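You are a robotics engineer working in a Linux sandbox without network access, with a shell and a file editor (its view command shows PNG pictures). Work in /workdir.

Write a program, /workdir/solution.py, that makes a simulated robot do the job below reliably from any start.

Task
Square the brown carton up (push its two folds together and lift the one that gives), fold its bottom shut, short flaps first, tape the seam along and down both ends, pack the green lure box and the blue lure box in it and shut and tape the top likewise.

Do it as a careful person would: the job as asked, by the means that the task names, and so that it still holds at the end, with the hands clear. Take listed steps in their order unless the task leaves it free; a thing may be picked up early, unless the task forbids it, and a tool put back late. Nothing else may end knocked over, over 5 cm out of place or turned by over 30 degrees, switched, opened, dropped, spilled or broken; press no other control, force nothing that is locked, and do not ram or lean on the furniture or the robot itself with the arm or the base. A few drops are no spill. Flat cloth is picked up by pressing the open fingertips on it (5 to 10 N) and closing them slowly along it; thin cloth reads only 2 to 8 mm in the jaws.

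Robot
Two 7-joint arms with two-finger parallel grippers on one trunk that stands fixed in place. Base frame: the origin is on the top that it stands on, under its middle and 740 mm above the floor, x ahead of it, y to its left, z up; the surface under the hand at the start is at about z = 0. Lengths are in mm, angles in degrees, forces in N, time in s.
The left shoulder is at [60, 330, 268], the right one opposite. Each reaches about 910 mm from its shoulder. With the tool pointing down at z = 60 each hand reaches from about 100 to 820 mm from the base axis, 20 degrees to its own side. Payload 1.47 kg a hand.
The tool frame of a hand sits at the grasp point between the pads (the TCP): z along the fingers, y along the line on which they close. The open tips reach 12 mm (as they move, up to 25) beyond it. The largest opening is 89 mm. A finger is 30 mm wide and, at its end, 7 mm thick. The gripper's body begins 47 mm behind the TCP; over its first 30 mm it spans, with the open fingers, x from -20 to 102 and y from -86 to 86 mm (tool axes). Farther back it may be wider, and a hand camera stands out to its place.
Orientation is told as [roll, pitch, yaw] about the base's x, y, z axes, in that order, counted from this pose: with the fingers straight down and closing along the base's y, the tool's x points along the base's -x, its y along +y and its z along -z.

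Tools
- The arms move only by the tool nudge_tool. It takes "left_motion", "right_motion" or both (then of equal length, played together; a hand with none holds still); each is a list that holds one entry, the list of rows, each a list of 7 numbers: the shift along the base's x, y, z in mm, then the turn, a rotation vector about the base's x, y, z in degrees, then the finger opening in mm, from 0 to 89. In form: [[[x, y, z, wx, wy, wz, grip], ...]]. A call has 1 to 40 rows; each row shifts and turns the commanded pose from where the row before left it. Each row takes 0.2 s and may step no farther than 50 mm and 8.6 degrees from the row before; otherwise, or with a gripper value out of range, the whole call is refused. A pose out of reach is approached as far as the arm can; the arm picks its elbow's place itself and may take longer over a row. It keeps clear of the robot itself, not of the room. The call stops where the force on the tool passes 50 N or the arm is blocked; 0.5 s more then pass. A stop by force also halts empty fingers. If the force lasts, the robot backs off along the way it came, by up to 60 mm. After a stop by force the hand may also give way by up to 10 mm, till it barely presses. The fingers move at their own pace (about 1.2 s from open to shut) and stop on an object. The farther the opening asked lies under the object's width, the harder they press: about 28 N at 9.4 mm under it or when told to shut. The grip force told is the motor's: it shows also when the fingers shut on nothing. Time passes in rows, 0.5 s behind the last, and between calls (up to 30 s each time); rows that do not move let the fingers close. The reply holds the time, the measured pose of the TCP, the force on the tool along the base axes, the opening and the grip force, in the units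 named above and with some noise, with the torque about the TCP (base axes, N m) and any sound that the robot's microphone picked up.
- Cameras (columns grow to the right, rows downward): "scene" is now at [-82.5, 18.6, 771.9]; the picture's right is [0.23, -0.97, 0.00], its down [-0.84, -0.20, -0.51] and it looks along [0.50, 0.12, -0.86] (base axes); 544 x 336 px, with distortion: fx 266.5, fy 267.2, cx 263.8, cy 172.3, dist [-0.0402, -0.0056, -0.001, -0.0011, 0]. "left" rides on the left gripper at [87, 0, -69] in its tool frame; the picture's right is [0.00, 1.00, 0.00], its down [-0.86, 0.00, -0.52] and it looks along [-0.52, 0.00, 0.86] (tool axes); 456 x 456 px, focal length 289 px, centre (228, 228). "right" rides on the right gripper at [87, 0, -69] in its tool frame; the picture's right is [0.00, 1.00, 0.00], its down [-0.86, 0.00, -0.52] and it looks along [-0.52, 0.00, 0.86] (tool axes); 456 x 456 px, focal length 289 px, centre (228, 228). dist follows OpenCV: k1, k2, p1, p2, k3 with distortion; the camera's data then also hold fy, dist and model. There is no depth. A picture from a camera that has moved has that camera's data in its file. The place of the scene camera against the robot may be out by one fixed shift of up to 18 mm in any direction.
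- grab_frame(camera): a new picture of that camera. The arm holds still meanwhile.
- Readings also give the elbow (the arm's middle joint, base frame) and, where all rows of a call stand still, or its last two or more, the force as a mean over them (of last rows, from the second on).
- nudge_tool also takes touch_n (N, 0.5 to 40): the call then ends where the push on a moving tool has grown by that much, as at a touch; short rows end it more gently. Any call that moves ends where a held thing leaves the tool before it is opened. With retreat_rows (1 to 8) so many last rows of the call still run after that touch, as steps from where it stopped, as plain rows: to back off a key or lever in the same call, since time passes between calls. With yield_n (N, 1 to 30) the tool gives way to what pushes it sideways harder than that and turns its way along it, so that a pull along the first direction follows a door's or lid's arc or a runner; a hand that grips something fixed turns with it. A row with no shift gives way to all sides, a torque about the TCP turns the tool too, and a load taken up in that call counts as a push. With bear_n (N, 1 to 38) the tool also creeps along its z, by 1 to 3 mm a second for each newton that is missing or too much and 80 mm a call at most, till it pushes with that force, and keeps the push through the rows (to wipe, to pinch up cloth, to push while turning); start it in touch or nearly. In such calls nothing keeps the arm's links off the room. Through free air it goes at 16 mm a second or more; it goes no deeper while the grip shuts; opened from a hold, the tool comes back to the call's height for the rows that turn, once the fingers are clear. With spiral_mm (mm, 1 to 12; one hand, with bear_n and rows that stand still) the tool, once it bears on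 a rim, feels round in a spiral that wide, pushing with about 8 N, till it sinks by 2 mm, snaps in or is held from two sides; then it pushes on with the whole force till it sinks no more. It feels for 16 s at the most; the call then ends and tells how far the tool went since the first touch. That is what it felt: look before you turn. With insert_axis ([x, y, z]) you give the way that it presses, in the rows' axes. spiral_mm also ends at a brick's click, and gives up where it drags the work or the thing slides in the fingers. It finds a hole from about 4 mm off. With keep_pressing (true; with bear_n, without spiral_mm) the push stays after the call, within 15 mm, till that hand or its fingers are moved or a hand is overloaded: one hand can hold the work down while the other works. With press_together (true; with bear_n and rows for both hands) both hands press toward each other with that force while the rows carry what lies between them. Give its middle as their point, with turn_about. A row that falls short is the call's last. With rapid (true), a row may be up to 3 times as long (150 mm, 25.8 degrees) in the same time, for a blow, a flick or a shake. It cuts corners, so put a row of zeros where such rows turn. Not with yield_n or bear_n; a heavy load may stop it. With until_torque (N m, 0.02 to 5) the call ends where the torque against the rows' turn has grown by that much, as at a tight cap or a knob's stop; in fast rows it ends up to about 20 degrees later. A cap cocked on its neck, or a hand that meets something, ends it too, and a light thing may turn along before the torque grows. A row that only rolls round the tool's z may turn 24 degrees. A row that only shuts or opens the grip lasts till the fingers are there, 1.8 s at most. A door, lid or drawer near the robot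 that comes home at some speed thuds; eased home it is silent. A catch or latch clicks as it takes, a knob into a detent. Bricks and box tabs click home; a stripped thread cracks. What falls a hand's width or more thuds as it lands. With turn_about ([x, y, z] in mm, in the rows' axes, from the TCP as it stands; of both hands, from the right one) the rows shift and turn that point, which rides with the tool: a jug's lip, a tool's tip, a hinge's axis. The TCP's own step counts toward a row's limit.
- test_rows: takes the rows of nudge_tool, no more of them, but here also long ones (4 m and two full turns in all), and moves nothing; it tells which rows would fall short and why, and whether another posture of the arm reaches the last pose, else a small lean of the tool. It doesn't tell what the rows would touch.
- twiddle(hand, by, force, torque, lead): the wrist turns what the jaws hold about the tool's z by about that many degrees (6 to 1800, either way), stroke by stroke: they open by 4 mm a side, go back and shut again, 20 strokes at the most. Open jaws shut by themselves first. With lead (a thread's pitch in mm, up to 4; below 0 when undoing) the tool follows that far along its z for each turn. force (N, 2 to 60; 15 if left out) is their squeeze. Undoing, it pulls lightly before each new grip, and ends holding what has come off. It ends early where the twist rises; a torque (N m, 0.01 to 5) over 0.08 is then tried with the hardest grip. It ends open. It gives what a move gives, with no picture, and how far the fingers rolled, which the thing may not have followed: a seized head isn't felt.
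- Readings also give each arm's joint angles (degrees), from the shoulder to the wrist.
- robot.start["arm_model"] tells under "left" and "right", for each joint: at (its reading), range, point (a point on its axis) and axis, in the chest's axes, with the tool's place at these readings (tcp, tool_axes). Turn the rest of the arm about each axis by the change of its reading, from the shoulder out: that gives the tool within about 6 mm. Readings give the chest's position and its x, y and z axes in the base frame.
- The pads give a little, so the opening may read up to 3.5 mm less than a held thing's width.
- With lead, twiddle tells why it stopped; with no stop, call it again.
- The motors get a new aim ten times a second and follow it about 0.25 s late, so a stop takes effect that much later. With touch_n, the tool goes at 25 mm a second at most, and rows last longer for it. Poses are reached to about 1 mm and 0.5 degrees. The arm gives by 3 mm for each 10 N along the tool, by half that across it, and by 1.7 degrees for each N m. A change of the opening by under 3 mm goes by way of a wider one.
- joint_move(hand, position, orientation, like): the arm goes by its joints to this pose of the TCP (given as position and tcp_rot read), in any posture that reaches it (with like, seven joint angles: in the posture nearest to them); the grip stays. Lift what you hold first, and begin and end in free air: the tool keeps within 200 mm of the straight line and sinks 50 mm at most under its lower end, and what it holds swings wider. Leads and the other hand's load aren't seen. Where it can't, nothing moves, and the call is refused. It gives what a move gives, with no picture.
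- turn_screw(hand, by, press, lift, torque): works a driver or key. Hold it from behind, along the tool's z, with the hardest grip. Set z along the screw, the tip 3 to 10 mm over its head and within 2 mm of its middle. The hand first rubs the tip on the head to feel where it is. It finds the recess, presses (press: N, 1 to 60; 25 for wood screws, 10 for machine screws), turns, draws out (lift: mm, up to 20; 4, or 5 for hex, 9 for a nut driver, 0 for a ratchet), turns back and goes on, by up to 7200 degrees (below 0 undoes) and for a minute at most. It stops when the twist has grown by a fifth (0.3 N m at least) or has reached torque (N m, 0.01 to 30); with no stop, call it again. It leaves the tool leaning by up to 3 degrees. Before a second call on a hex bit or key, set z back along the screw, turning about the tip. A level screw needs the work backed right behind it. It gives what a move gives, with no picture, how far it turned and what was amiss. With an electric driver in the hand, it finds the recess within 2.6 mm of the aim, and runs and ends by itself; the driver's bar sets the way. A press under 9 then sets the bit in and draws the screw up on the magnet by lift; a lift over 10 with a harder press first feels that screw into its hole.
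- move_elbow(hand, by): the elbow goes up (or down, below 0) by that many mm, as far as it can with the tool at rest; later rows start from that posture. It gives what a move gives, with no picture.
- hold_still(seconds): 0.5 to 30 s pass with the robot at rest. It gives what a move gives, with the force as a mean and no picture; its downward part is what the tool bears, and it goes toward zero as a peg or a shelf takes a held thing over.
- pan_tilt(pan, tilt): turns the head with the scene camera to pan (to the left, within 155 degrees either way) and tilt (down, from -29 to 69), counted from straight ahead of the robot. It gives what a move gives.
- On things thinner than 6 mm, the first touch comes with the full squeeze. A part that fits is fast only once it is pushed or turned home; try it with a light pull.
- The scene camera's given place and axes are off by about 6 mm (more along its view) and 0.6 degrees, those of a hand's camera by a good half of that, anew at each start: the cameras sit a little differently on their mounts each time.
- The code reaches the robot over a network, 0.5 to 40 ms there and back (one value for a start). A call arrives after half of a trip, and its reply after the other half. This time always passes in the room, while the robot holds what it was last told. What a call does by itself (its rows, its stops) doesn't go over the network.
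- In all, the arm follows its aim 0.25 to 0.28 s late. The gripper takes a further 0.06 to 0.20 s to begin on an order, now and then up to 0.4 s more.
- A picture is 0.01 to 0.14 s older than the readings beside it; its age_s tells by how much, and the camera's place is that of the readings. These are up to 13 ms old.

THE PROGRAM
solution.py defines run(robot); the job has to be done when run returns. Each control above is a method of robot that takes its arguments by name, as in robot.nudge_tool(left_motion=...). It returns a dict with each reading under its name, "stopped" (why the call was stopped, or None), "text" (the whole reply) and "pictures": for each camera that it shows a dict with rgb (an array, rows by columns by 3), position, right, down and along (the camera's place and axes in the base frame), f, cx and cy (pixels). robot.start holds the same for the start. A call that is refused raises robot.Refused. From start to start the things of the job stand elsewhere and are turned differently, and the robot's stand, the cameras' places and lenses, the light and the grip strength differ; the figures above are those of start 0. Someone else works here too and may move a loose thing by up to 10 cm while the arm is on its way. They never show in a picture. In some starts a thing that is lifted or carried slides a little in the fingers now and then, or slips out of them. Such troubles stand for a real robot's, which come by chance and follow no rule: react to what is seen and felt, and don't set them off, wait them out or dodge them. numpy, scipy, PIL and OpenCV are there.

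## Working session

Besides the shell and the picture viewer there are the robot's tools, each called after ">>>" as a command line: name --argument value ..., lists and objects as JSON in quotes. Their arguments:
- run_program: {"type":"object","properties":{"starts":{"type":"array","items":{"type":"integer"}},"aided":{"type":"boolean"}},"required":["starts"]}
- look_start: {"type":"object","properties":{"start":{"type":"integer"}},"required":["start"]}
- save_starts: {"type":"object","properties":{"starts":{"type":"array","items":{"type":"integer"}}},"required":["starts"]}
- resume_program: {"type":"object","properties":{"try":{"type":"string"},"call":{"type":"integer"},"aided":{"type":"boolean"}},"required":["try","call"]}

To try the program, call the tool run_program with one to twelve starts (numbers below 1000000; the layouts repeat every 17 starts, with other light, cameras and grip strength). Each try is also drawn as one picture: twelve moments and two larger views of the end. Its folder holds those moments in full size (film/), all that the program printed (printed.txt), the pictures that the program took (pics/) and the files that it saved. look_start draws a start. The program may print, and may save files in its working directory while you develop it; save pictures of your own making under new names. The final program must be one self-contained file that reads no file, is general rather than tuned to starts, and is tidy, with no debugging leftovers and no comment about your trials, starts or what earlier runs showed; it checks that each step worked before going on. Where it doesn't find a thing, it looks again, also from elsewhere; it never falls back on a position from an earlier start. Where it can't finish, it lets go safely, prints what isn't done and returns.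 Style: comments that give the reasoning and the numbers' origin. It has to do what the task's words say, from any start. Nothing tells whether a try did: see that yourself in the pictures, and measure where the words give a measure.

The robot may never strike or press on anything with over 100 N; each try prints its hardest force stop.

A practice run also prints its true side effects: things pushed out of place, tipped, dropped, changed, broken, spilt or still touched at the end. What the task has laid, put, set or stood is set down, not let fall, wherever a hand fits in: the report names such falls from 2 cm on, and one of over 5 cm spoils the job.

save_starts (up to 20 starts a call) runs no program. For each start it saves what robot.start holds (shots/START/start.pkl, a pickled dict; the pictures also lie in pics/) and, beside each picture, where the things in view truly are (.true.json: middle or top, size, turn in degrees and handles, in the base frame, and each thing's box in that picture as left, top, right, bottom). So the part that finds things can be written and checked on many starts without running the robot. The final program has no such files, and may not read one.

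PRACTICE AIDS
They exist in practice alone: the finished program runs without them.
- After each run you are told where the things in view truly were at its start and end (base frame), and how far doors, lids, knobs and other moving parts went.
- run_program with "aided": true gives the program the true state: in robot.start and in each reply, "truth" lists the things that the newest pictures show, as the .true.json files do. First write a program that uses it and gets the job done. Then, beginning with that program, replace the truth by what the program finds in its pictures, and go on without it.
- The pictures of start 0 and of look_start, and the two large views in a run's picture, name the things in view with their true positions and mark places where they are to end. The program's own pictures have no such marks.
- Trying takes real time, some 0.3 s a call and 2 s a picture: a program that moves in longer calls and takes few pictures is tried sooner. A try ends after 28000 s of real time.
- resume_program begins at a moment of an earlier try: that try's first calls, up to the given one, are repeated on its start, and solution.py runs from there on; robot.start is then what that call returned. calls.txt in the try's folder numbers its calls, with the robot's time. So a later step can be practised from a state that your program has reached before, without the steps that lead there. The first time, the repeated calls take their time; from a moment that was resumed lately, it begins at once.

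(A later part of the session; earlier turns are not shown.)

```bash
cd /workdir; ls runs/114_start227/pics | grep png | tr '\n' ' '; echo; awk '{printf "%s:%s:%s  ", $1,$2,substr($4,1,5)}' runs/114_start227/calls.txt | fold -w 200 | sed -n 1,30p; echo; ls runs/114_start230/pics | grep png | tr '\n' ' '; echo;  awk 'NR>380{printf "%s:%s:%s  ", $1,$2,substr($4,1,5)}' runs/114_start230/calls.txt | fold -w 200; ls runs/114_start227/film
```

```text
000_left.png 000_right.png 000_scene.png 005_right.png 006_scene.png 007_scene.png 008_scene.png 010_left.png 013_scene.png 014_scene.png 015_scene.png 016_scene.png 019_left.png 025_left.png 036_scene.png 037_scene.png 038_scene.png 048_scene.png 049_scene.png 050_scene.png 051_scene.png 052_scene.png 054_left.png 057_left.png 061_scene.png 062_scene.png 063_scene.png 064_scene.png 065_scene.png 066_scene.png 090_scene.png 091_scene.png 092_scene.png 093_scene.png 094_scene.png 107_scene.png 108_scene.png 109_scene.png 110_scene.png 127_scene.png 128_scene.png 139_scene.png 150_scene.png 151_right.png 152_scene.png 153_scene.png 154_right.png 155_right.png 156_right.png 159_right.png 169_right.png 173_right.png 177_right.png 179_scene.png 195_right.png 217_right.png 256_right.png 257_scene.png 258_scene.png 260_left.png 263_left.png 266_right.png 269_right.png 281_right.png 282_scene.png 283_scene.png 285_left.png 288_left.png 291_right.png 294_right.png 306_right.png 307_scene.png 308_scene.png 310_left.png 313_left.png 316_right.png 319_right.png 331_right.png 332_scene.png 333_scene.png 335_left.png 338_left.png 341_right.png 344_right.png 354_right.png 355_right.png 356_right.png 359_right.png 368_right.png 369_scene.png 370_scene.png 371_scene.png 372_scene.png 373_scene.png 374_scene.png 403_scene.png 404_scene.png 405_scene.png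 406_scene.png 407_scene.png 408_scene.png 409_scene.png 410_scene.png 413_left.png 418_left.png 425_left.png 427_scene.png 428_scene.png 432_right.png 437_right.png 444_right.png 447_scene.png 478_scene.png 480_right.png 481_scene.png 482_scene.png 483_right.png 484_right.png 487_right.png 491_right.png 493_scene.png 507_right.png 528_right.png 560_right.png 569_scene.png 570_scene.png 571_right.png 572_right.png 573_right.png 574_right.png 577_right.png 586_right.png 
1:1.3:pan_t  2:4.9:joint  3:8.2:joint  4:8.3:grab_  5:8.4:grab_  6:8.6:grab_  7:8.7:grab_  8:12.5:joint  9:12.5:grab_  10:16.1:joint  11:16.1:grab_  12:16.5:grab_  13:17.0:grab_  14:17.2:grab_  15:19.
2:nudge  16:21.9:joint  17:22.0:grab_  18:22.0:test_  19:23.0:nudge  20:25.3:nudge  21:27.4:nudge  22:27.4:grab_  23:28.3:nudge  24:29.8:nudge  25:31.2:nudge  26:34.1:nudge  27:35.3:nudge  28:36.8:nud
ge  29:39.6:joint  30:39.7:grab_  31:39.8:grab_  32:39.9:grab_  33:44.1:joint  34:44.1:test_  35:45.4:nudge  36:47.0:nudge  37:49.5:nudge  38:51.4:nudge  39:53.5:joint  40:53.5:grab_  41:54.1:grab_  4
2:54.2:grab_  43:54.3:grab_  44:54.9:grab_  45:58.5:joint  46:58.5:grab_  47:63.8:joint  48:63.8:grab_  49:67.1:joint  50:69.3:joint  51:69.4:grab_  52:69.8:grab_  53:70.5:grab_  54:71.0:grab_  55:71.
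1:grab_  56:71.2:grab_  57:73.7:nudge  58:77.2:joint  59:80.9:joint  60:82.4:nudge  61:84.1:nudge  62:85.3:nudge  63:87.3:nudge  64:89.2:nudge  65:94.6:nudge  66:96.3:nudge  67:99.9:nudge  68:130.4:ho
ld_  69:135.5:nudge  70:137.4:nudge  71:140.8:joint  72:143.8:joint  73:143.8:grab_  74:144.5:grab_  75:146.4:grab_  76:146.5:grab_  77:146.6:grab_  78:149.0:nudge  79:152.2:joint  80:153.2:nudge  81:
154.3:nudge  82:156.2:nudge  83:161.0:nudge  84:162.8:nudge  85:164.3:nudge  86:165.5:nudge  87:168.3:joint  88:168.4:grab_  89:170.3:grab_  90:171.6:grab_  91:171.7:grab_  92:173.5:nudge  93:175.3:jo
int  94:177.2:joint  95:178.1:nudge  96:180.1:nudge  97:182.0:nudge  98:186.3:nudge  99:206.9:hold_  100:211.2:nudge  101:212.9:nudge  102:213.9:nudge  103:216.3:joint  104:217.9:joint  105:218.0:grab
_  106:219.2:grab_  107:222.9:nudge  108:225.9:joint  109:228.9:joint  110:235.1:nudge  111:238.6:hold_  112:241.5:nudge  113:244.6:joint  114:247.6:joint  115:247.7:grab_  116:250.0:nudge  117:253.0:
joint  118:255.9:joint  119:259.6:nudge  120:263.1:hold_  121:266.6:nudge  122:269.3:joint  123:271.6:joint  124:274.4:joint  125:274.4:grab_  126:275.1:grab_  127:275.3:grab_  128:275.7:grab_  129:27
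5.7:grab_  130:275.9:grab_  131:276.6:grab_  132:277.7:nudge  133:279.2:joint  134:279.3:grab_  135:280.4:nudge  136:282.8:nudge  137:283.6:nudge  138:284.9:nudge  139:287.2:nudge  140:289.0:nudge  14
1:290.1:nudge  142:292.3:joint  143:292.3:grab_  144:293.6:nudge  145:295.9:joint  146:298.7:joint  147:298.7:grab_  148:299.8:nudge  149:302.1:nudge  150:303.7:nudge  151:303.7:grab_  152:306.5:nudge
  153:306.5:grab_  154:308.7:nudge  155:311.7:joint  156:314.1:nudge  157:315.3:nudge  158:316.6:nudge  159:317.5:nudge  160:319.2:nudge  161:320.7:nudge  162:322.2:nudge  163:323.8:nudge  164:325.6:n
udge  165:326.9:nudge  166:328.1:nudge  167:332.1:joint  168:332.1:grab_  169:333.5:nudge  170:335.4:nudge  171:337.0:nudge  172:338.5:nudge  173:340.0:nudge  174:341.4:nudge  175:344.1:nudge  176:346
.8:nudge  177:348.8:nudge  178:349.9:nudge  179:350.8:nudge  180:352.1:nudge  181:357.3:joint  182:358.7:nudge  183:360.2:nudge  184:361.8:nudge  185:363.1:nudge  186:364.4:nudge  187:365.6:nudge  188
:365.6:grab_  189:370.3:nudge  190:372.3:nudge  191:373.8:nudge  192:375.3:nudge  193:376.9:nudge  194:378.2:nudge  195:379.5:nudge  196:380.9:nudge  197:382.2:nudge  198:383.6:nudge  199:384.9:nudge 
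 200:386.6:nudge  201:388.4:nudge  202:390.1:nudge  203:394.0:nudge  204:395.6:nudge  205:397.1:nudge  206:399.6:nudge  207:401.0:nudge  208:403.5:nudge  209:406.0:nudge  210:408.6:nudge  211:411.1:nu
dge  212:413.8:nudge  213:415.4:nudge  214:416.9:nudge  215:418.2:nudge  216:419.6:nudge  217:421.3:nudge  218:423.0:nudge  219:424.8:nudge  220:426.8:hold_  221:428.5:nudge  222:430.3:joint  223:433.
2:joint  224:433.2:grab_  225:433.3:grab_  226:434.0:grab_  227:435.9:joint  228:435.9:grab_  229:437.9:joint  230:440.1:joint  231:440.1:grab_  232:442.1:joint  233:443.9:joint  234:444.0:grab_  235:
446.5:joint  236:448.3:joint  237:448.3:grab_  238:450.1:joint  239:455.5:nudge  240:458.2:joint  241:463.1:nudge  242:464.9:nudge  243:467.0:nudge  244:468.7:nudge  245:470.1:nudge  246:472.4:joint  
247:474.1:nudge  248:474.1:grab_  249:474.2:grab_  250:474.9:grab_  251:476.7:joint  252:476.7:grab_  253:478.6:joint  254:481.4:joint  255:481.4:grab_  256:484.2:joint  257:486.0:joint  258:486.0:gra
b_  259:488.0:joint  260:490.5:joint  261:490.5:grab_  262:492.2:joint  263:498.5:nudge  264:500.4:joint  265:505.3:nudge  266:507.1:nudge  267:509.2:nudge  268:510.9:nudge  269:512.3:nudge  270:514.5
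:joint  271:516.2:nudge  272:516.2:grab_  273:516.3:grab_  274:517.0:grab_  275:518.9:joint  276:518.9:grab_  277:520.7:joint  278:523.5:joint  279:523.5:grab_  280:525.7:joint  281:527.5:joint  282:5
27.5:grab_  283:529.4:joint  284:531.9:joint  285:531.9:grab_  286:534.4:joint  287:540.7:nudge  288:542.5:joint  289:547.5:nudge  290:549.2:nudge  291:551.0:nudge  292:553.0:hold_  293:554.9:nudge  2
94:556.9:joint  295:559.2:nudge  296:559.2:grab_  297:559.4:grab_  298:560.0:grab_  299:562.6:joint  300:562.6:grab_  301:564.5:joint  302:567.3:joint  303:567.3:grab_  304:569.5:joint  305:571.3:join
t  306:571.3:grab_  307:573.9:joint  308:576.4:joint  309:576.4:grab_  310:578.3:joint  311:586.8:joint  312:586.8:test_  313:588.0:nudge  314:589.9:nudge  315:593.5:nudge  316:594.6:nudge  317:596.5:
joint  318:596.5:grab_  319:596.7:grab_  320:597.8:grab_  321:599.4:nudge  322:601.8:joint  323:601.8:grab_  324:603.1:nudge  325:605.5:nudge  326:606.2:nudge  327:607.6:nudge  328:612.1:nudge  329:61
3.9:nudge  330:614.8:nudge  331:616.1:joint  332:616.1:grab_  333:616.4:grab_  334:616.8:grab_  335:616.8:grab_  336:616.9:grab_  337:617.0:grab_  338:617.4:grab_  339:619.4:nudge  340:621.7:joint  34
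1:624.4:joint  342:627.1:nudge  343:628.4:nudge  344:629.6:nudge  345:630.7:nudge  346:631.8:nudge  347:633.6:nudge  348:635.5:nudge  349:637.5:nudge  350:639.4:nudge  351:640.5:nudge  352:642.5:nudge
  353:643.6:nudge  354:645.6:nudge  355:647.5:nudge  356:648.8:nudge  357:650.2:nudge  358:651.5:nudge  359:652.8:nudge  360:654.2:nudge  361:655.5:nudge  362:656.5:nudge  363:658.7:nudge  364:661.4:j

000_left.png 000_right.png 000_scene.png 005_right.png 006_scene.png 007_scene.png 008_scene.png 010_left.png 013_scene.png 014_scene.png 015_scene.png 016_scene.png 019_right.png 026_right.png 032_scene.png 033_scene.png 034_scene.png 038_right.png 044_right.png 055_scene.png 056_scene.png 057_scene.png 067_scene.png 068_scene.png 069_scene.png 070_scene.png 071_scene.png 073_left.png 076_left.png 079_scene.png 080_scene.png 081_scene.png 082_scene.png 083_scene.png 084_scene.png 094_scene.png 095_scene.png 096_scene.png 097_scene.png 119_scene.png 120_scene.png 121_scene.png 122_scene.png 123_scene.png 135_scene.png 136_scene.png 137_scene.png 138_scene.png 154_scene.png 155_scene.png 165_scene.png 177_scene.png 178_right.png 179_scene.png 180_scene.png 181_right.png 182_right.png 183_right.png 186_right.png 195_right.png 199_right.png 203_right.png 210_right.png 211_scene.png 212_scene.png 213_right.png 214_right.png 218_right.png 222_right.png 224_scene.png 240_right.png 262_right.png 298_right.png 308_scene.png 309_scene.png 310_scene.png 311_scene.png 312_scene.png 313_scene.png 343_scene.png 344_scene.png 345_scene.png 346_scene.png 347_scene.png 348_scene.png 349_scene.png 350_scene.png 354_right.png 359_right.png 367_right.png 369_scene.png 370_scene.png 373_left.png 378_left.png 385_left.png 388_scene.png 416_scene.png 418_right.png 419_scene.png 420_scene.png 421_right.png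 422_right.png 426_right.png 430_right.png 432_scene.png 446_right.png 467_right.png 499_right.png 508_right.png 509_scene.png 510_scene.png 511_right.png 512_right.png 513_right.png 514_right.png 517_right.png 526_right.png 
381:673.8:nudge  382:673.8:grab_  383:674.0:grab_  384:674.5:grab_  385:674.5:grab_  386:674.8:grab_  387:675.6:nudge  388:678.1:joint  389:680.1:joint  390:680.1:grab_  391:681.2:nudge  392:683.5:nud
ge  393:685.1:nudge  394:685.1:grab_  395:688.7:nudge  396:688.7:grab_  397:690.4:nudge  398:693.8:joint  399:696.1:nudge  400:697.4:nudge  401:698.6:nudge  402:699.5:nudge  403:700.5:nudge  404:702.0
:nudge  405:703.5:nudge  406:705.6:nudge  407:707.0:nudge  408:708.1:nudge  409:711.1:joint  410:711.1:grab_  411:712.5:nudge  412:714.4:nudge  413:715.9:nudge  414:717.5:nudge  415:719.0:nudge  416:7
20.3:nudge  417:723.0:nudge  418:724.4:nudge  419:727.1:nudge  420:729.1:nudge  421:730.2:nudge  422:731.2:nudge  423:732.5:nudge  424:737.5:joint  425:738.8:nudge  426:740.3:nudge  427:741.9:nudge  4
28:743.2:nudge  429:744.3:nudge  430:744.3:grab_  431:748.7:nudge  432:750.6:nudge  433:752.1:nudge  434:753.7:nudge  435:755.2:nudge  436:756.7:nudge  437:758.4:nudge  438:759.8:nudge  439:761.1:nudg
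e  440:762.8:nudge  441:764.5:nudge  442:765.9:nudge  443:769.8:nudge  444:771.3:nudge  445:772.8:nudge  446:774.2:nudge  447:776.7:nudge  448:779.2:nudge  449:781.7:nudge  450:784.3:nudge  451:786.8:
nudge  452:789.7:nudge  453:792.0:nudge  454:793.3:nudge  455:794.6:nudge  456:796.4:nudge  457:798.1:nudge  458:801.0:nudge  459:802.7:nudge  460:805.2:joint  461:805.2:grab_  462:808.1:joint  463:80
9.9:joint  464:812.4:nudge  465:814.4:hold_  466:817.6:nudge  467:819.6:joint  468:821.4:nudge  469:821.4:grab_  470:821.5:grab_  471:821.9:grab_  472:821.9:grab_  473:822.1:grab_  474:822.3:grab_  47
5:822.9:grab_  476:823.9:nudge  477:825.4:joint  478:825.4:grab_  479:826.5:nudge  480:829.0:nudge  481:829.7:nudge  482:831.0:nudge  483:833.3:nudge  484:834.7:nudge  485:835.7:nudge  486:837.1:joint
  487:837.1:grab_  00_0s.png
01_64s.png
02_218s.png
03_324s.png
04_475s.png
05_616s.png
06_650s.png
07_666s.png
08_734s.png
09_799s.png
10_902s.png
11_961s.png
```

View /workdir/runs/114_start232/film.png

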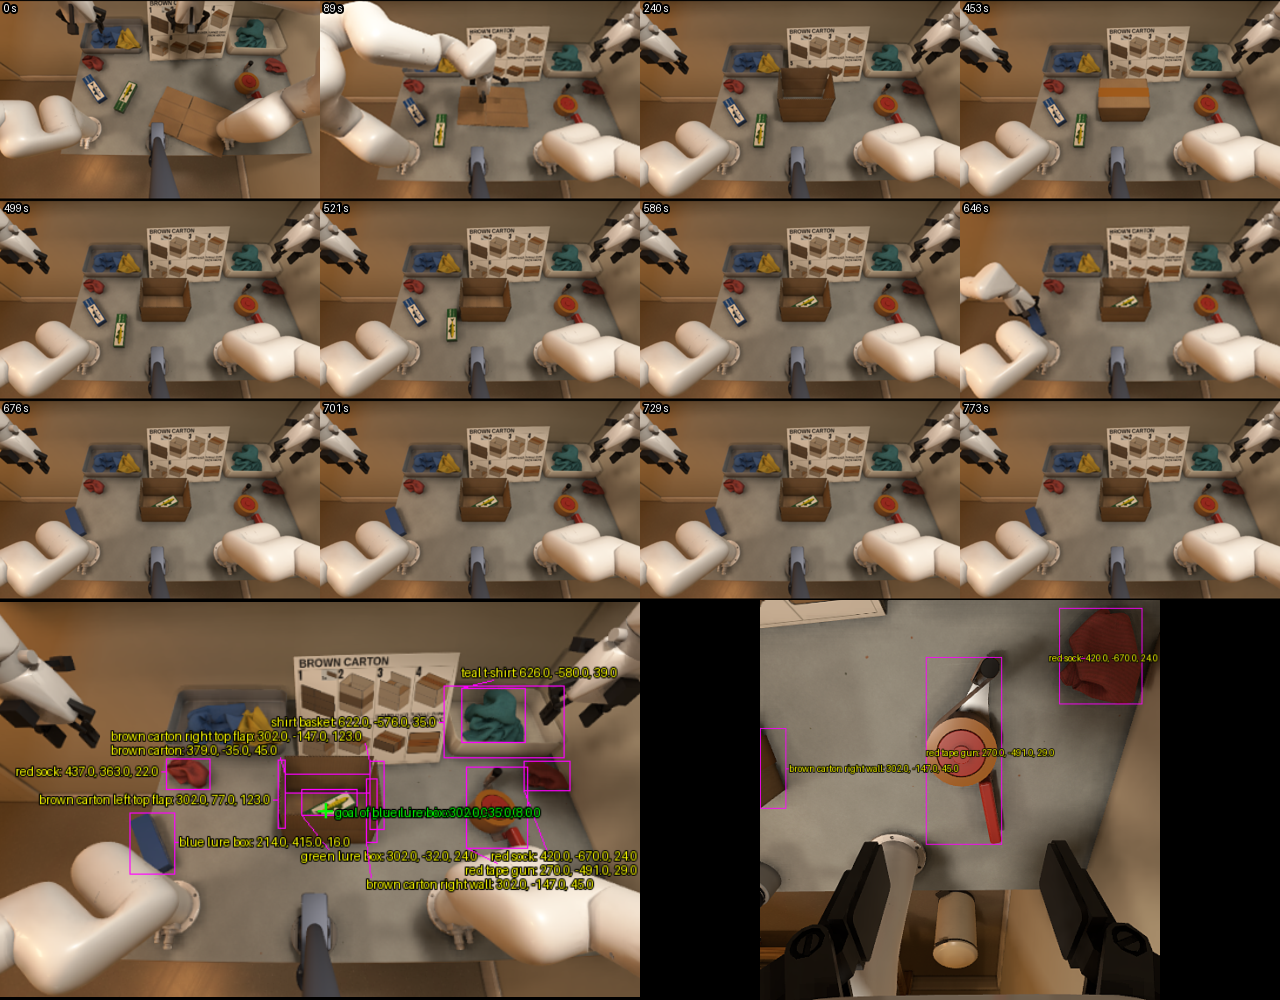

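```bash
cd /workdir; python3 -c "
from PIL import Image
fs=['114_start227/pics/195_right','114_start227/pics/217_right','114_start227/pics/256_right','114_start227/pics/257_scene','114_start230/pics/446_right','114_start230/pics/467_right','114_start230/pics/499_right','114_start230/pics/508_right']
im=Image.new('RGB',(4*400,800))
for i,f in enumerate(fs):
    a=Image.open('runs/'+f+'.png').convert('RGB')
    if a.size[0]>500: a=a.crop((180,20,480,320))
    im.paste(a.resize((400,400)),(i%4*400,i//4*400))
im.save('v/a.png')"; sed -n 110,241p src/a_geom.py
```

```text
def upright(camera, lean=0.):
    """Fingers down; the wrist leans toward the camera's side, or away from it when below 0."""
    return attitude(-Z * cos(lean) - camera * sin(lean), camera)


def looking_down(place, side):
    """The pose that puts the hand's camera at a place, looking straight down, on that side of the fingers."""
    axes = upright(side, -31.2)
    return place - axes @ vec(87, 0, -69), axes


def gun_axes(forward):
    return np.column_stack([forward, np.cross(Z, forward), Z])


def gun_attitude(yaw, slope, roll):
    """The gun's axes with its nose sloping down, rolled about its handle."""
    return rot(Z, yaw) @ rot(Y, slope) @ rot(X, roll)


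def gun_in_hand(slant, grasp):
    """The gun's origin and axes in the frame of the tool that holds it so."""
    axes = upright(X, -slant).T
    return -axes @ grasp, axes


def tip_length(opening):
    """How far the tips reach beyond the TCP: 12.2 when open, and they swing on 55 mm links."""
    return 12.2 + np.sqrt(55 ** 2 - (35.5 - (89 - opening) / 2) ** 2) - 42.


def on_tips(point, axes, opening=0.):
    """The pose that puts the fingertips' leading edge at a point below them. Tips are 30 wide."""
    edge = -15 * np.clip(axes[2, 0] / sin(3), -1, 1)
    return point - axes @ vec(edge, 0, tip_length(opening)), axes


def shifted(pose, by):
    return pose[0] + by, pose[1]


def backed_off(pose, distance):
    return shifted(pose, -pose[1][:, 2] * distance)


def swung(pose, pivot, turn):
    return pivot + turn @ (pose[0] - pivot), turn @ pose[1]


def steps_between(start, end, step, turn):
    shift, angle = np.linalg.norm(end[0] - start[0]), np.linalg.norm(turn_between(start[1], end[1]))
    return max(1, int(np.ceil(max(shift / step, angle / turn) - 1e-6)))


def blend(start, end, count):
    """So many evenly spaced poses, the last of which is the end."""
    turn = np.radians(turn_between(start[1], end[1]))
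    return [(start[0] + (end[0] - start[0]) * t, cv2.Rodrigues(turn * t)[0] @ start[1])
            for t in np.arange(1, count + 1) / count]


def block_distance(points, block):
    """Distance of points from a block (middle, axes, half sizes); below 0 inside it."""
    middle, axes, half = block
    beyond = np.abs((points - middle) @ axes) - half
    return np.linalg.norm(np.maximum(beyond, 0), axis=-1) + np.minimum(beyond.max(axis=-1), 0)


def block_corners(block):
    middle, axes, half = block
    return middle + (np.array(list(itertools.product((-1, 1), repeat=3))) * half) @ axes.T


def block_between(low, high):
    return (vec(*low) + high) / 2, np.eye(3), (vec(*high) - low) / 2


class Carton:
    """The standing carton: its middle on the bench, its long direction (to the left), its waist's height."""

    def __init__(self, middle, along, waist, skew=0., flaps=OPEN):
        self.middle, self.along, self.waist, self.skew, self.flaps = level(middle), unit(level(along)), waist, skew, flaps
        self.ahead = np.cross(self.along, Z)
        self.across = rot(Z, -skew) @ self.ahead       # the way its end walls run
        self.top = waist + HALF_SHUT

    def in_place(self):
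        return np.linalg.norm(self.middle - WORK_PLACE) < 25 and self.along @ Y > cos(8)

    def at(self, ahead, along, height):
        return self.middle + self.ahead * ahead + self.along * along + Z * height

    def block(self):
        top = self.top + FLAP * cos(min(self.flaps))
        return self.at(0, 0, top / 2), np.column_stack([self.ahead, self.along, Z]), vec(SHORT / 2 + CARD, END, top / 2)

    def on_flap(self, outward, axes, angle, radius, opening=0., aside=0.):
        """The pose in which the fingertips touch an upper flap from outside, folded in by an angle.

        radius counts from the crease to the tips' inner edge, which keeps its place on the card and so does
        not drag the carton. aside counts along the crease (to the left on a long flap, ahead on a short one)."""
        if abs(outward @ self.along) > .5:
            crease = self.at(aside, 0, self.waist + SHORT_CREASE) + outward * (LONG + CARD) / 2
        else:
            crease = self.at(0, aside, self.waist + LONG_CREASE) + outward * (SHORT + CARD) / 2
        up, out = Z * cos(angle) - outward * sin(angle), Z * sin(angle) + outward * cos(angle)
        tips = np.array([axes @ vec(x, y * (7 + opening / 2), tip_length(opening)) for x in (-15, 15) for y in (-1, 1)])
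        tcp = crease + up * radius - axes @ vec(-15 * np.sign(axes[:, 0] @ outward), 0, tip_length(opening))
        return tcp + out * (CARD / 2 - ((tcp + tips - crease) @ out).min()), axes


def lure_block(middle, along):
    return level(middle, max(middle[2], LURE_BOX[2] / 2)), np.column_stack([along, np.cross(Z, along), Z]), LURE_BOX / 2


def flat_block(fold, across):
    """The flat carton from the middle of its left fold and the direction from its right fold to that."""
    return (level(fold - across * FLAT / 2, 6), np.column_stack([np.cross(across, Z), across, Z]),
            vec(HALF_OPEN, FLAT / 2, 6))


def rim(block):
    """Points round a lying block's outline, 10 mm over the bench."""
    t = np.linspace(-1, 1, 13)
    square = np.vstack([np.column_stack([t, 0 * t + side, 0 * t]) for side in (-1, 1)])
    points = block[0] + (np.vstack([square, square[:, [1, 0, 2]]]) * block[2]) @ block[1].T
    return points * vec(1, 1, 0) + Z * 10


def gap_between(one, other):
    return min(block_distance(rim(one), other).min(), block_distance(level(other[0], 10), one))
```

View /workdir/v/a.png

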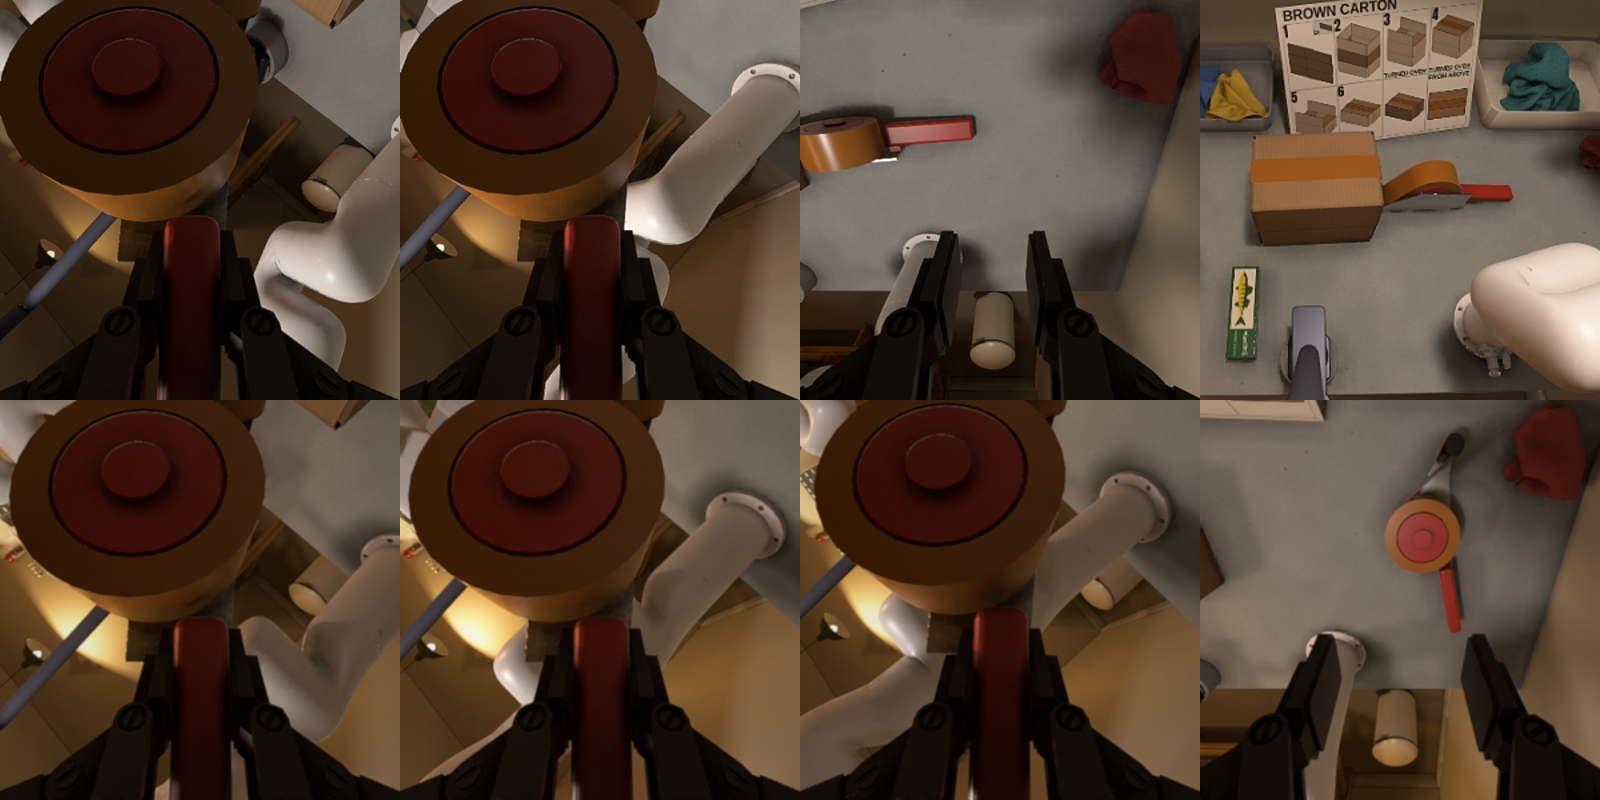

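```bash
cd /workdir; ls runs/114_start232/pics | grep png | tail -75 | tr '\n' ' '; sed -n 1,60p src/b_arm.py; ls dev; cat dev/ed.py
```

```text
294_scene.png 295_scene.png 296_scene.png 297_scene.png 298_scene.png 299_scene.png 300_scene.png 301_scene.png 305_right.png 312_scene.png 313_scene.png 315_left.png 317_scene.png 318_scene.png 322_right.png 336_scene.png 337_scene.png 339_left.png 341_scene.png 342_scene.png 345_left.png 350_left.png 357_left.png 360_scene.png 361_scene.png 364_left.png 369_left.png 374_scene.png 375_scene.png 378_left.png 380_scene.png 382_left.png 385_right.png 388_left.png 392_left.png 405_scene.png 406_scene.png 408_left.png 410_scene.png 412_left.png 415_left.png 418_right.png 421_right.png 424_scene.png 425_scene.png 427_left.png 429_scene.png 431_left.png 434_left.png 437_right.png 440_right.png 443_scene.png 444_scene.png 446_left.png 448_scene.png 450_left.png 453_left.png 456_right.png 459_right.png 462_scene.png 463_scene.png 465_left.png 467_scene.png 469_left.png 472_left.png 475_right.png 478_right.png 481_scene.png 482_scene.png 484_left.png 486_scene.png 488_left.png 491_left.png 494_right.png 497_right.png 
# ---------------------------------------------------------------------------------------------
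# Arms and room
# ---------------------------------------------------------------------------------------------

# What the arms keep out of, measured with the head camera and widened to hold wherever it stands.
SOCKS = [block_between((380, 250, 0), (500, 440, 60)), block_between((365, -900, 0), (500, -615, 62))]
SHELF = block_between((485, -900, 630), (900, 900, 665))
LEAFLET = vec(620, -170, 75), rot(Y, 36), vec(100, 270, 165)
ROOM = SOCKS + [SHELF] + [block_between(*corners) for corners in (
    ((-900, -900, -200), (900, 900, 0)),        # the bench
    ((-900, -900, 0), (900, -685, 1200)),       # the wall on the right
    ((500, 30, 0), (900, 480, 70)),             # the baskets
    ((500, -900, 0), (900, -400, 125)),
    ((-100, -45, 0), (20, 45, 130)))]           # the foot of the head's mast
ROOM += [LEAFLET, (vec(-58, 0, 400), rot(Y, -4), vec(36, 32, 420))]     # and the mast itself

# Balls (link, share of its length, sideways offset, radius) that cover the upper arm and the forearm's two parts.
# The robot's own guard keeps 20 mm farther off the shoulder than its housing reaches.
ARM_BALLS = np.array([[0, 0, -20, 70], [0, 0, 62, 74], [0, .4, 55, 62], [0, .5, 0, 52], [0, .75, 0, 52], [0, 1, 0, 52],
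                      [1, 0, -76, 52], [1, .7, -58, 50], [1, 0, 0, 52], [1, 1, 0, 50],
                      [2, .3, 0, 45], [2, .5, -45, 32], [2, .75, -60, 30], [2, 1, -45, 42], [2, 1, 25, 45]])
# Balls (x, y, z in the tool's axes, radius) that cover the wrist, the gripper and its camera.
HAND_BALLS = np.array([[0, 0, -260, 48], [0, 0, -215, 48], [0, 0, -170, 48], [0, 0, -130, 48],
                       [0, 0, -90, 42], [0, 45, -75, 35], [0, -45, -75, 35], [85, 0, -80, 27],
                       [-40, 0, -105, 25]], float)
FINGER_BALLS = np.array([[0, 30, -5, 27], [0, -30, -5, 27]], float)
NO_LOAD = np.empty((0, 4))
# Joint angles that keep each arm out of the other's way and of the head camera's view of the work.
REST = {LEFT: vec(36, -58, -35, 133, -29, 98, 10), RIGHT: vec(15, -38, -30, 126, -17, 87, -8)}
LEAST_MARGIN = -3.     # the balls and blocks are all a little too large
HOLD_FORCE = 25.       # at a friction of 0.3, enough to hold the carton against the tape gun's push


class Arm:
    """One arm's kinematics, for many postures (rows of seven angles) at once."""

    def __init__(self, model, chest, side):
        self.zero = np.radians(model['at'])
        self.low, self.high = np.array(model['range'], float).T
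        self.axes = np.array([unit(axis) for axis in model['axis']])
        self.cross = np.array([np.cross(np.eye(3), axis) for axis in self.axes])
        points = np.vstack([model['point'], model['tcp']]) + chest
        self.base, self.links = points[0], np.diff(points, axis=0)
        u, _, v = np.linalg.svd(np.array(model['tool_axes'], float).T)
        self.tool = u @ v
        self.to_bend = -230 * np.sign(self.links[3] @ self.axes[4])     # the forearm is cranked
        straight = self.forward(np.zeros((1, 7)))[3][0]
        self.sideways = -side * np.sign(straight[1::2] @ straight[1])   # the left arm's angles are mirrored
        # Postures to search from: elbow up and forearm ahead.
        self.seeds = np.random.RandomState(0).uniform([-70, -50, -80, 70, -70, 30, -170],
                                                      [90, 40, 80, 160, 70, 110, 170], (48, 7))

    def forward(self, postures):
        """TCP, tool axes, and a point on each joint with its axis."""
        angles = (np.radians(postures) - self.zero)[..., None, None]
        turns = np.eye(3) + np.sin(angles) * self.cross + (1 - np.cos(angles)) * (self.cross @ self.cross)
        for joint in range(1, 7):
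            turns[:, joint] = turns[:, joint - 1] @ turns[:, joint]
        points = self.base + np.cumsum(np.einsum('nkij,kj->nki', turns, self.links), axis=1)
b
c1.py
crop
ds.py
e1.py
e10.py
e107.py
e108.py
e109.py
e11.py
e110.py
e113.py
e12.py
e13.py
e14.py
e14b.py
e15.py
e16.py
e17.py
e18.py
e19.py
e2.py
e20.py
e21.py
e22.py
e23.py
e24.py
e25.py
e26.py
e27.py
e28.py
e29.py
e3.py
e30.py
e31.py
e32.py
e33.py
e34.py
e35.py
e36.py
e37.py
e38.py
e39.py
e4.py
e40.py
e5.py
e6.py
e7.py
e8.py
e9.py
ed.py
ends.py
endwalls.py
fake.py
ff
g1.py
g2.py
g3.py
g4.py
g5.py
g6.py
g7.py
g8.py
h_abort.py
h_adv.py
h_catch.py
h_cycles.py
h_drop.py
h_edge.py
h_film.py
h_flip.py
h_gunfilm.py
h_held.py
h_inspect.py
h_laid.py
h_noleaf.py
h_once.py
h_push.py
h_spy.py
h_stop.py
h_tails.py
harness.py
held.py
kin.py
last
lg
lib0.py
mc.py
mc_dbg.py
mc_dbg2.py
mc_gun.py
mc_map.py
mc_sl.py
mcs
mk.sh
mont.py
mv.py
off.py
ov.py
plan.py
pr
scan.py
sm
sp.py
starts.py
t.py
t1.py
t10.py
t11.py
t12.py
t13.py
t14.py
t15.py
t16.py
t17.py
t18.py
t19.py
t2.py
t20.py
t21.py
t22.py
t23.py
t24.py
t25.py
t26.py
t27.py
t28.py
t29.py
t3.py
t30.py
t31.py
t32.py
t33.py
t34.py
t35.py
t36.py
t37.py
t38.py
t39.py
t4.py
t5.py
t6.py
t7.py
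t8.py
t9.py
tails.py
tr
truth_eyes.py
vis0.py
vt.py
why.py
x1.py
x2.py
A,B,C,D,E_=['/workdir/src/'+f for f in('a_geom.py','b_arm.py','c_eyes.py','d_job.py','e_run.py')]
def sub(f,a,b,n=1):
    s=open(f).read(); assert s.count(a)>=1,('missing',a); assert n==0 or s.count(a)==n,(a,s.count(a)); open(f,'w').write(s.replace(a,b))
```

```bash
cd /workdir; python3 -c "
from PIL import Image
fs=['361_scene','375_scene','378_left','380_scene','388_left','392_left','406_scene','412_left']
im=Image.new('RGB',(4*400,800))
for i,f in enumerate(fs):
    a=Image.open('runs/114_start232/pics/'+f+'.png').convert('RGB')
    if a.size[0]>500: a=a.crop((60,80,280,300))
    im.paste(a.resize((400,400)),(i%4*400,i//4*400))
im.save('v/a.png')"; cat dev/mc.py | head -90; cat dev/off.py | head -50; cat runs/114_start232/pics/406_scene.json
```

```text
"""planning dry run on random layouts"""
import os
os.environ['OMP_NUM_THREADS']=os.environ['OPENBLAS_NUM_THREADS']='1'
import sys,pickle,time,traceback,numpy as np
src=''.join(open('/workdir/src/'+f).read() for f in('a_geom.py','b_arm.py','c_eyes.py','d_job.py'))
exec(src); cv2.setNumThreads(1)
np.set_printoptions(precision=0,suppress=True,linewidth=200)
SH=[s for s in sorted(map(int,os.listdir('/workdir/shots')))]
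def layout(seed):
    r=np.random.RandomState(seed); dy=r.choice([0,0,0,0,-50,50]); wild=seed%4==0
    fixed=[block_between((-100,-45,0),(8,45,130))]
    feet=[vec(60,330,0),vec(60,-330,0)]
    sock=block_between((385,310+dy,0),(490,415+dy,50))
    def free(b,others,g=8): return all(gap_between(b,o)>g for o in others) and all(block_distance(level(f,b[0][2]),b)>64 for f in feet)
    while True:
        yaw=90+(r.uniform(-180,180) if wild else r.uniform(-30,30)); u=heading(yaw)
        mid=vec(r.uniform(80,290 if wild else 215),r.uniform(-160,-60)+dy,0)+38*np.cross(u,Z)-75*u
        f=mid+u*FLAT/2; cb=flat_block(f,u)
        if gap_between(cb,fixed[0])>-12 and rim(cb)[:,0].max()<470 and rim(cb)[:,0].min()>-45 and rim(cb)[:,1].max()<110+dy: break
    L={}
    for n,(y0,y1) in zip(LURES,((60,250),(150,345))):
        for k in range(9999):
            b=lure_block(vec(r.uniform(70,330),r.uniform(y0,y1)+dy,0)+((seed%4==1)*heading(r.uniform(0,360))*r.uniform(40,100) if seed>=1000 else 0),heading(r.uniform(0,180)))
            if free(b,fixed+[cb,sock]+list(L.values()),12) and rim(b)[:,1].max()<425+dy and rim(b)[:,0].min()>-45 and rim(b)[:,0].max()<495: break
        L[n]=b
    while True:
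        g=vec(r.uniform(170,300),r.uniform(-545,-480)+dy,0),heading(r.uniform(-25,35))
        gb=(g[0]+Z*29,gun_axes(g[1]),vec(154,63,29))
        if gap_between(gb,cb)>8: break
    return dict(r=r,bias=level(r.normal(0,3,3))*(seed>=1000),f=f,u=u,L=L,g=g,dy=dy,shot=SH[r.randint(len(SH))])
def show(W): return f"carton {(W['f']-W['u']*FLAT/2)[:2]} y{yaw_of(W['u']):.0f} "+' '.join(f"{n} {b[0][:2]} y{yaw_of(b[1][:,0]):.0f}" for n,b in W['L'].items())+f" gun {W['g'][0][:2]} y{yaw_of(W['g'][1]):.0f} dy{W['dy']}"
class Fake:
    class Refused(Exception): pass
    def __init__(s,W):
        s.start=pickle.load(open(f"/workdir/shots/{W['shot']}/start.pkl",'rb')); s.st=dict(s.start); s.held=50
        s.q={h:vec(*s.st[h+'_joint angles']) for h in HANDS}; s.g={h:89 for h in HANDS}
    def rep(s,stop=None,text=''):
        for h in HANDS:
            p,R=[v[0] for v in s.rig.arm[h].forward(s.q[h][None])[:2]]
            s.st[h+'_position']=p; s.st[h+'_tcp_rot']=Rotation.from_matrix(R@TOOL_DOWN.T).as_euler('xyz',degrees=True); s.st[h+'_joint angles']=s.q[h]
            s.st[h+'_width']=s.g[h] if s.g[h]>0 else s.held; s.st[h+'_grip_force']=0 if s.g[h] else 25
        s.st['stopped']=stop; s.st['text']=text; return dict(s.st)
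    def nudge_tool(s,**k):
        hs=[h for h in HANDS if h+'_motion' in k]; P={h:s.rig.pose[h] for h in hs}; rows={h:k[h+'_motion'][0] for h in hs}; n=len(rows[hs[0]]); assert n<=40
        touch=k.get('touch_n',9)<=5
        if touch: n=max(1,int(n*.55))
        for i in range(n):
            for h in hs:
                r=np.array(rows[h][i]); assert np.linalg.norm(r[:3])<=50 and np.linalg.norm(r[3:6])<=8.6 and 0<=r[6]<=89,r
                P[h]=(P[h][0]+r[:3],cv2.Rodrigues(np.radians(r[3:6]))[0]@P[h][1]); s.g[h]=r[6]
                q,e=s.rig.arm[h].solve(P[h],s.q[h][None],8); s.q[h]=q[0]
                if e[0]>2:
                    if os.environ.get('V'): print('OOR',h,P[h][0],P[h][1][:,2]*100,s.q[h],e)
                    return s.rep(None,'out of reach')
        if 'bear_n' in k: s.slid=s.rig.pose[hs[0]],P[hs[0]]
        return s.rep('as was asked' if touch else None)
    def joint_move(s,hand,position,orientation,like): s.q[hand]=np.array(like); return s.rep()
    def test_rows(s,**k): return {'text':'every row is in reach'}
    def hold_still(s,seconds): return s.rep()
    def pan_tilt(s,**k): return s.rep()
class FE(Eyes):
    def picture(s,*a,**k): pass
    def lure(s,n):
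        b=s.W['L'][n]; r=s.W['r']; b=s.rig.things[n]=lure_block(b[0]+s.W['bias']+level(r.normal(0,1.5,3)),rot(Z,r.normal(0,1.2))@b[1][:,0]); s.rig.robot.held=50; return b[0],b[1][:,0]
    def lure_below(s,h,b,r): b=min(s.W['L'].values(),key=lambda t:np.linalg.norm(t[0]-b[0])); return b[0],b[1][:,0]
    def lure_centred(s,h): return True
    def holds_lure(s,*a): return False
    def gun(s,search=True): o,f=s.W['g']; s.note_gun(o,gun_axes(f)); return o,f
    def held_gun(s,on_bench=False): return GUN_SLANT,GUN_GRASP
    def lying(s,opened=False): s.rig.things['carton']=flat_block(s.W['f'],s.W['u']); return s.W['f'],s.W['u'],2
    def standing(s,w,*st,**k): c=Carton(WORK_PLACE,Y,w,0,st[0]); s.rig.things['carton']=c.block(); return c
    def calibrate(s,place,sides):
        s.lying()
        for side in sides: s.from_above(LEFT,place,side)
        s.rig.rest(LEFT)
class FJ(Job):
    def carry_lure(s,name,plan,height,opening):
        h=Job.carry_lure(s,name,plan,height,opening); end,lean=plan[4],plan[3]; cam=unit(level(end[1][:,0]))
        s.W['L'][name]=lure_block(level(end[0]+cam*2.2*lean),cam); s.ev.append(f'carry-{name[0]}{h[0].upper()}{lean or ""}'); return h
    def drag(s,top,goal,along,turn,force=8):
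        name=min(LURES,key=lambda n:np.linalg.norm(s.W['L'][n][0]-top)); s.dragging=True
        try: Job.drag(s,top,goal,along,turn,force)
        finally: s.dragging=False
        a,b=s.rig.robot.slid; T=b[1]@a[1].T; goal=b[0]+T@(top-a[0]); turn=turn_between(a[1],b[1])[2]
        others=[b for n,b in s.W['L'].items() if n!=name]+[flat_block(s.W['f'],s.W['u'])]
        g=min(gap_between(lure_block(level(top+(goal-top)*t),rot(Z,turn*t)@along),o) for t in np.linspace(0,1,9) for o in others)
        s.W['L'][name]=lure_block(level(goal),rot(Z,turn)@along); s.ev.append(f'drag-{name[0]}({np.linalg.norm(level(goal-top)):.0f},{turn:.0f},gap{g:.0f})')
    def slide(s,options,*a):
        Job.slide(s,options,*a)
        if not s.dragging:
import pickle,os,builtins
os.chdir('/tmp')
exec(open('/workdir/dev/lib0.py').read().replace("def print","def _p"));exec(open('/workdir/dev/kin.py').read());exec(open('/workdir/dev/plan.py').read())
_s=pickle.load(open('/workdir/shots/7/start.pkl','rb'))
AR=Arm(_s['arm_model']['right'],A(0,0,267.8));AL=Arm(_s['arm_model']['left'],A(0,0,267.8))
np.set_printoptions(precision=0,suppress=True,linewidth=200)
def rep(res):
    for sc,q,qe,m in res: print('  ',round(sc),q,qe,m)
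{"position": [-84.4, -0.0, 768.2], "right": [0.0004, -1.0, 0.0], "down": [-0.8828, -0.0003, -0.4697], "along": [0.4697, 0.0002, -0.8828], "f": 266.0, "cx": 263.8, "cy": 172.3, "fy": 266.7, "dist": [-0.0402, -0.0056, -0.001, -0.0011, 0], "model": "radial", "age_s": 0.102}
```

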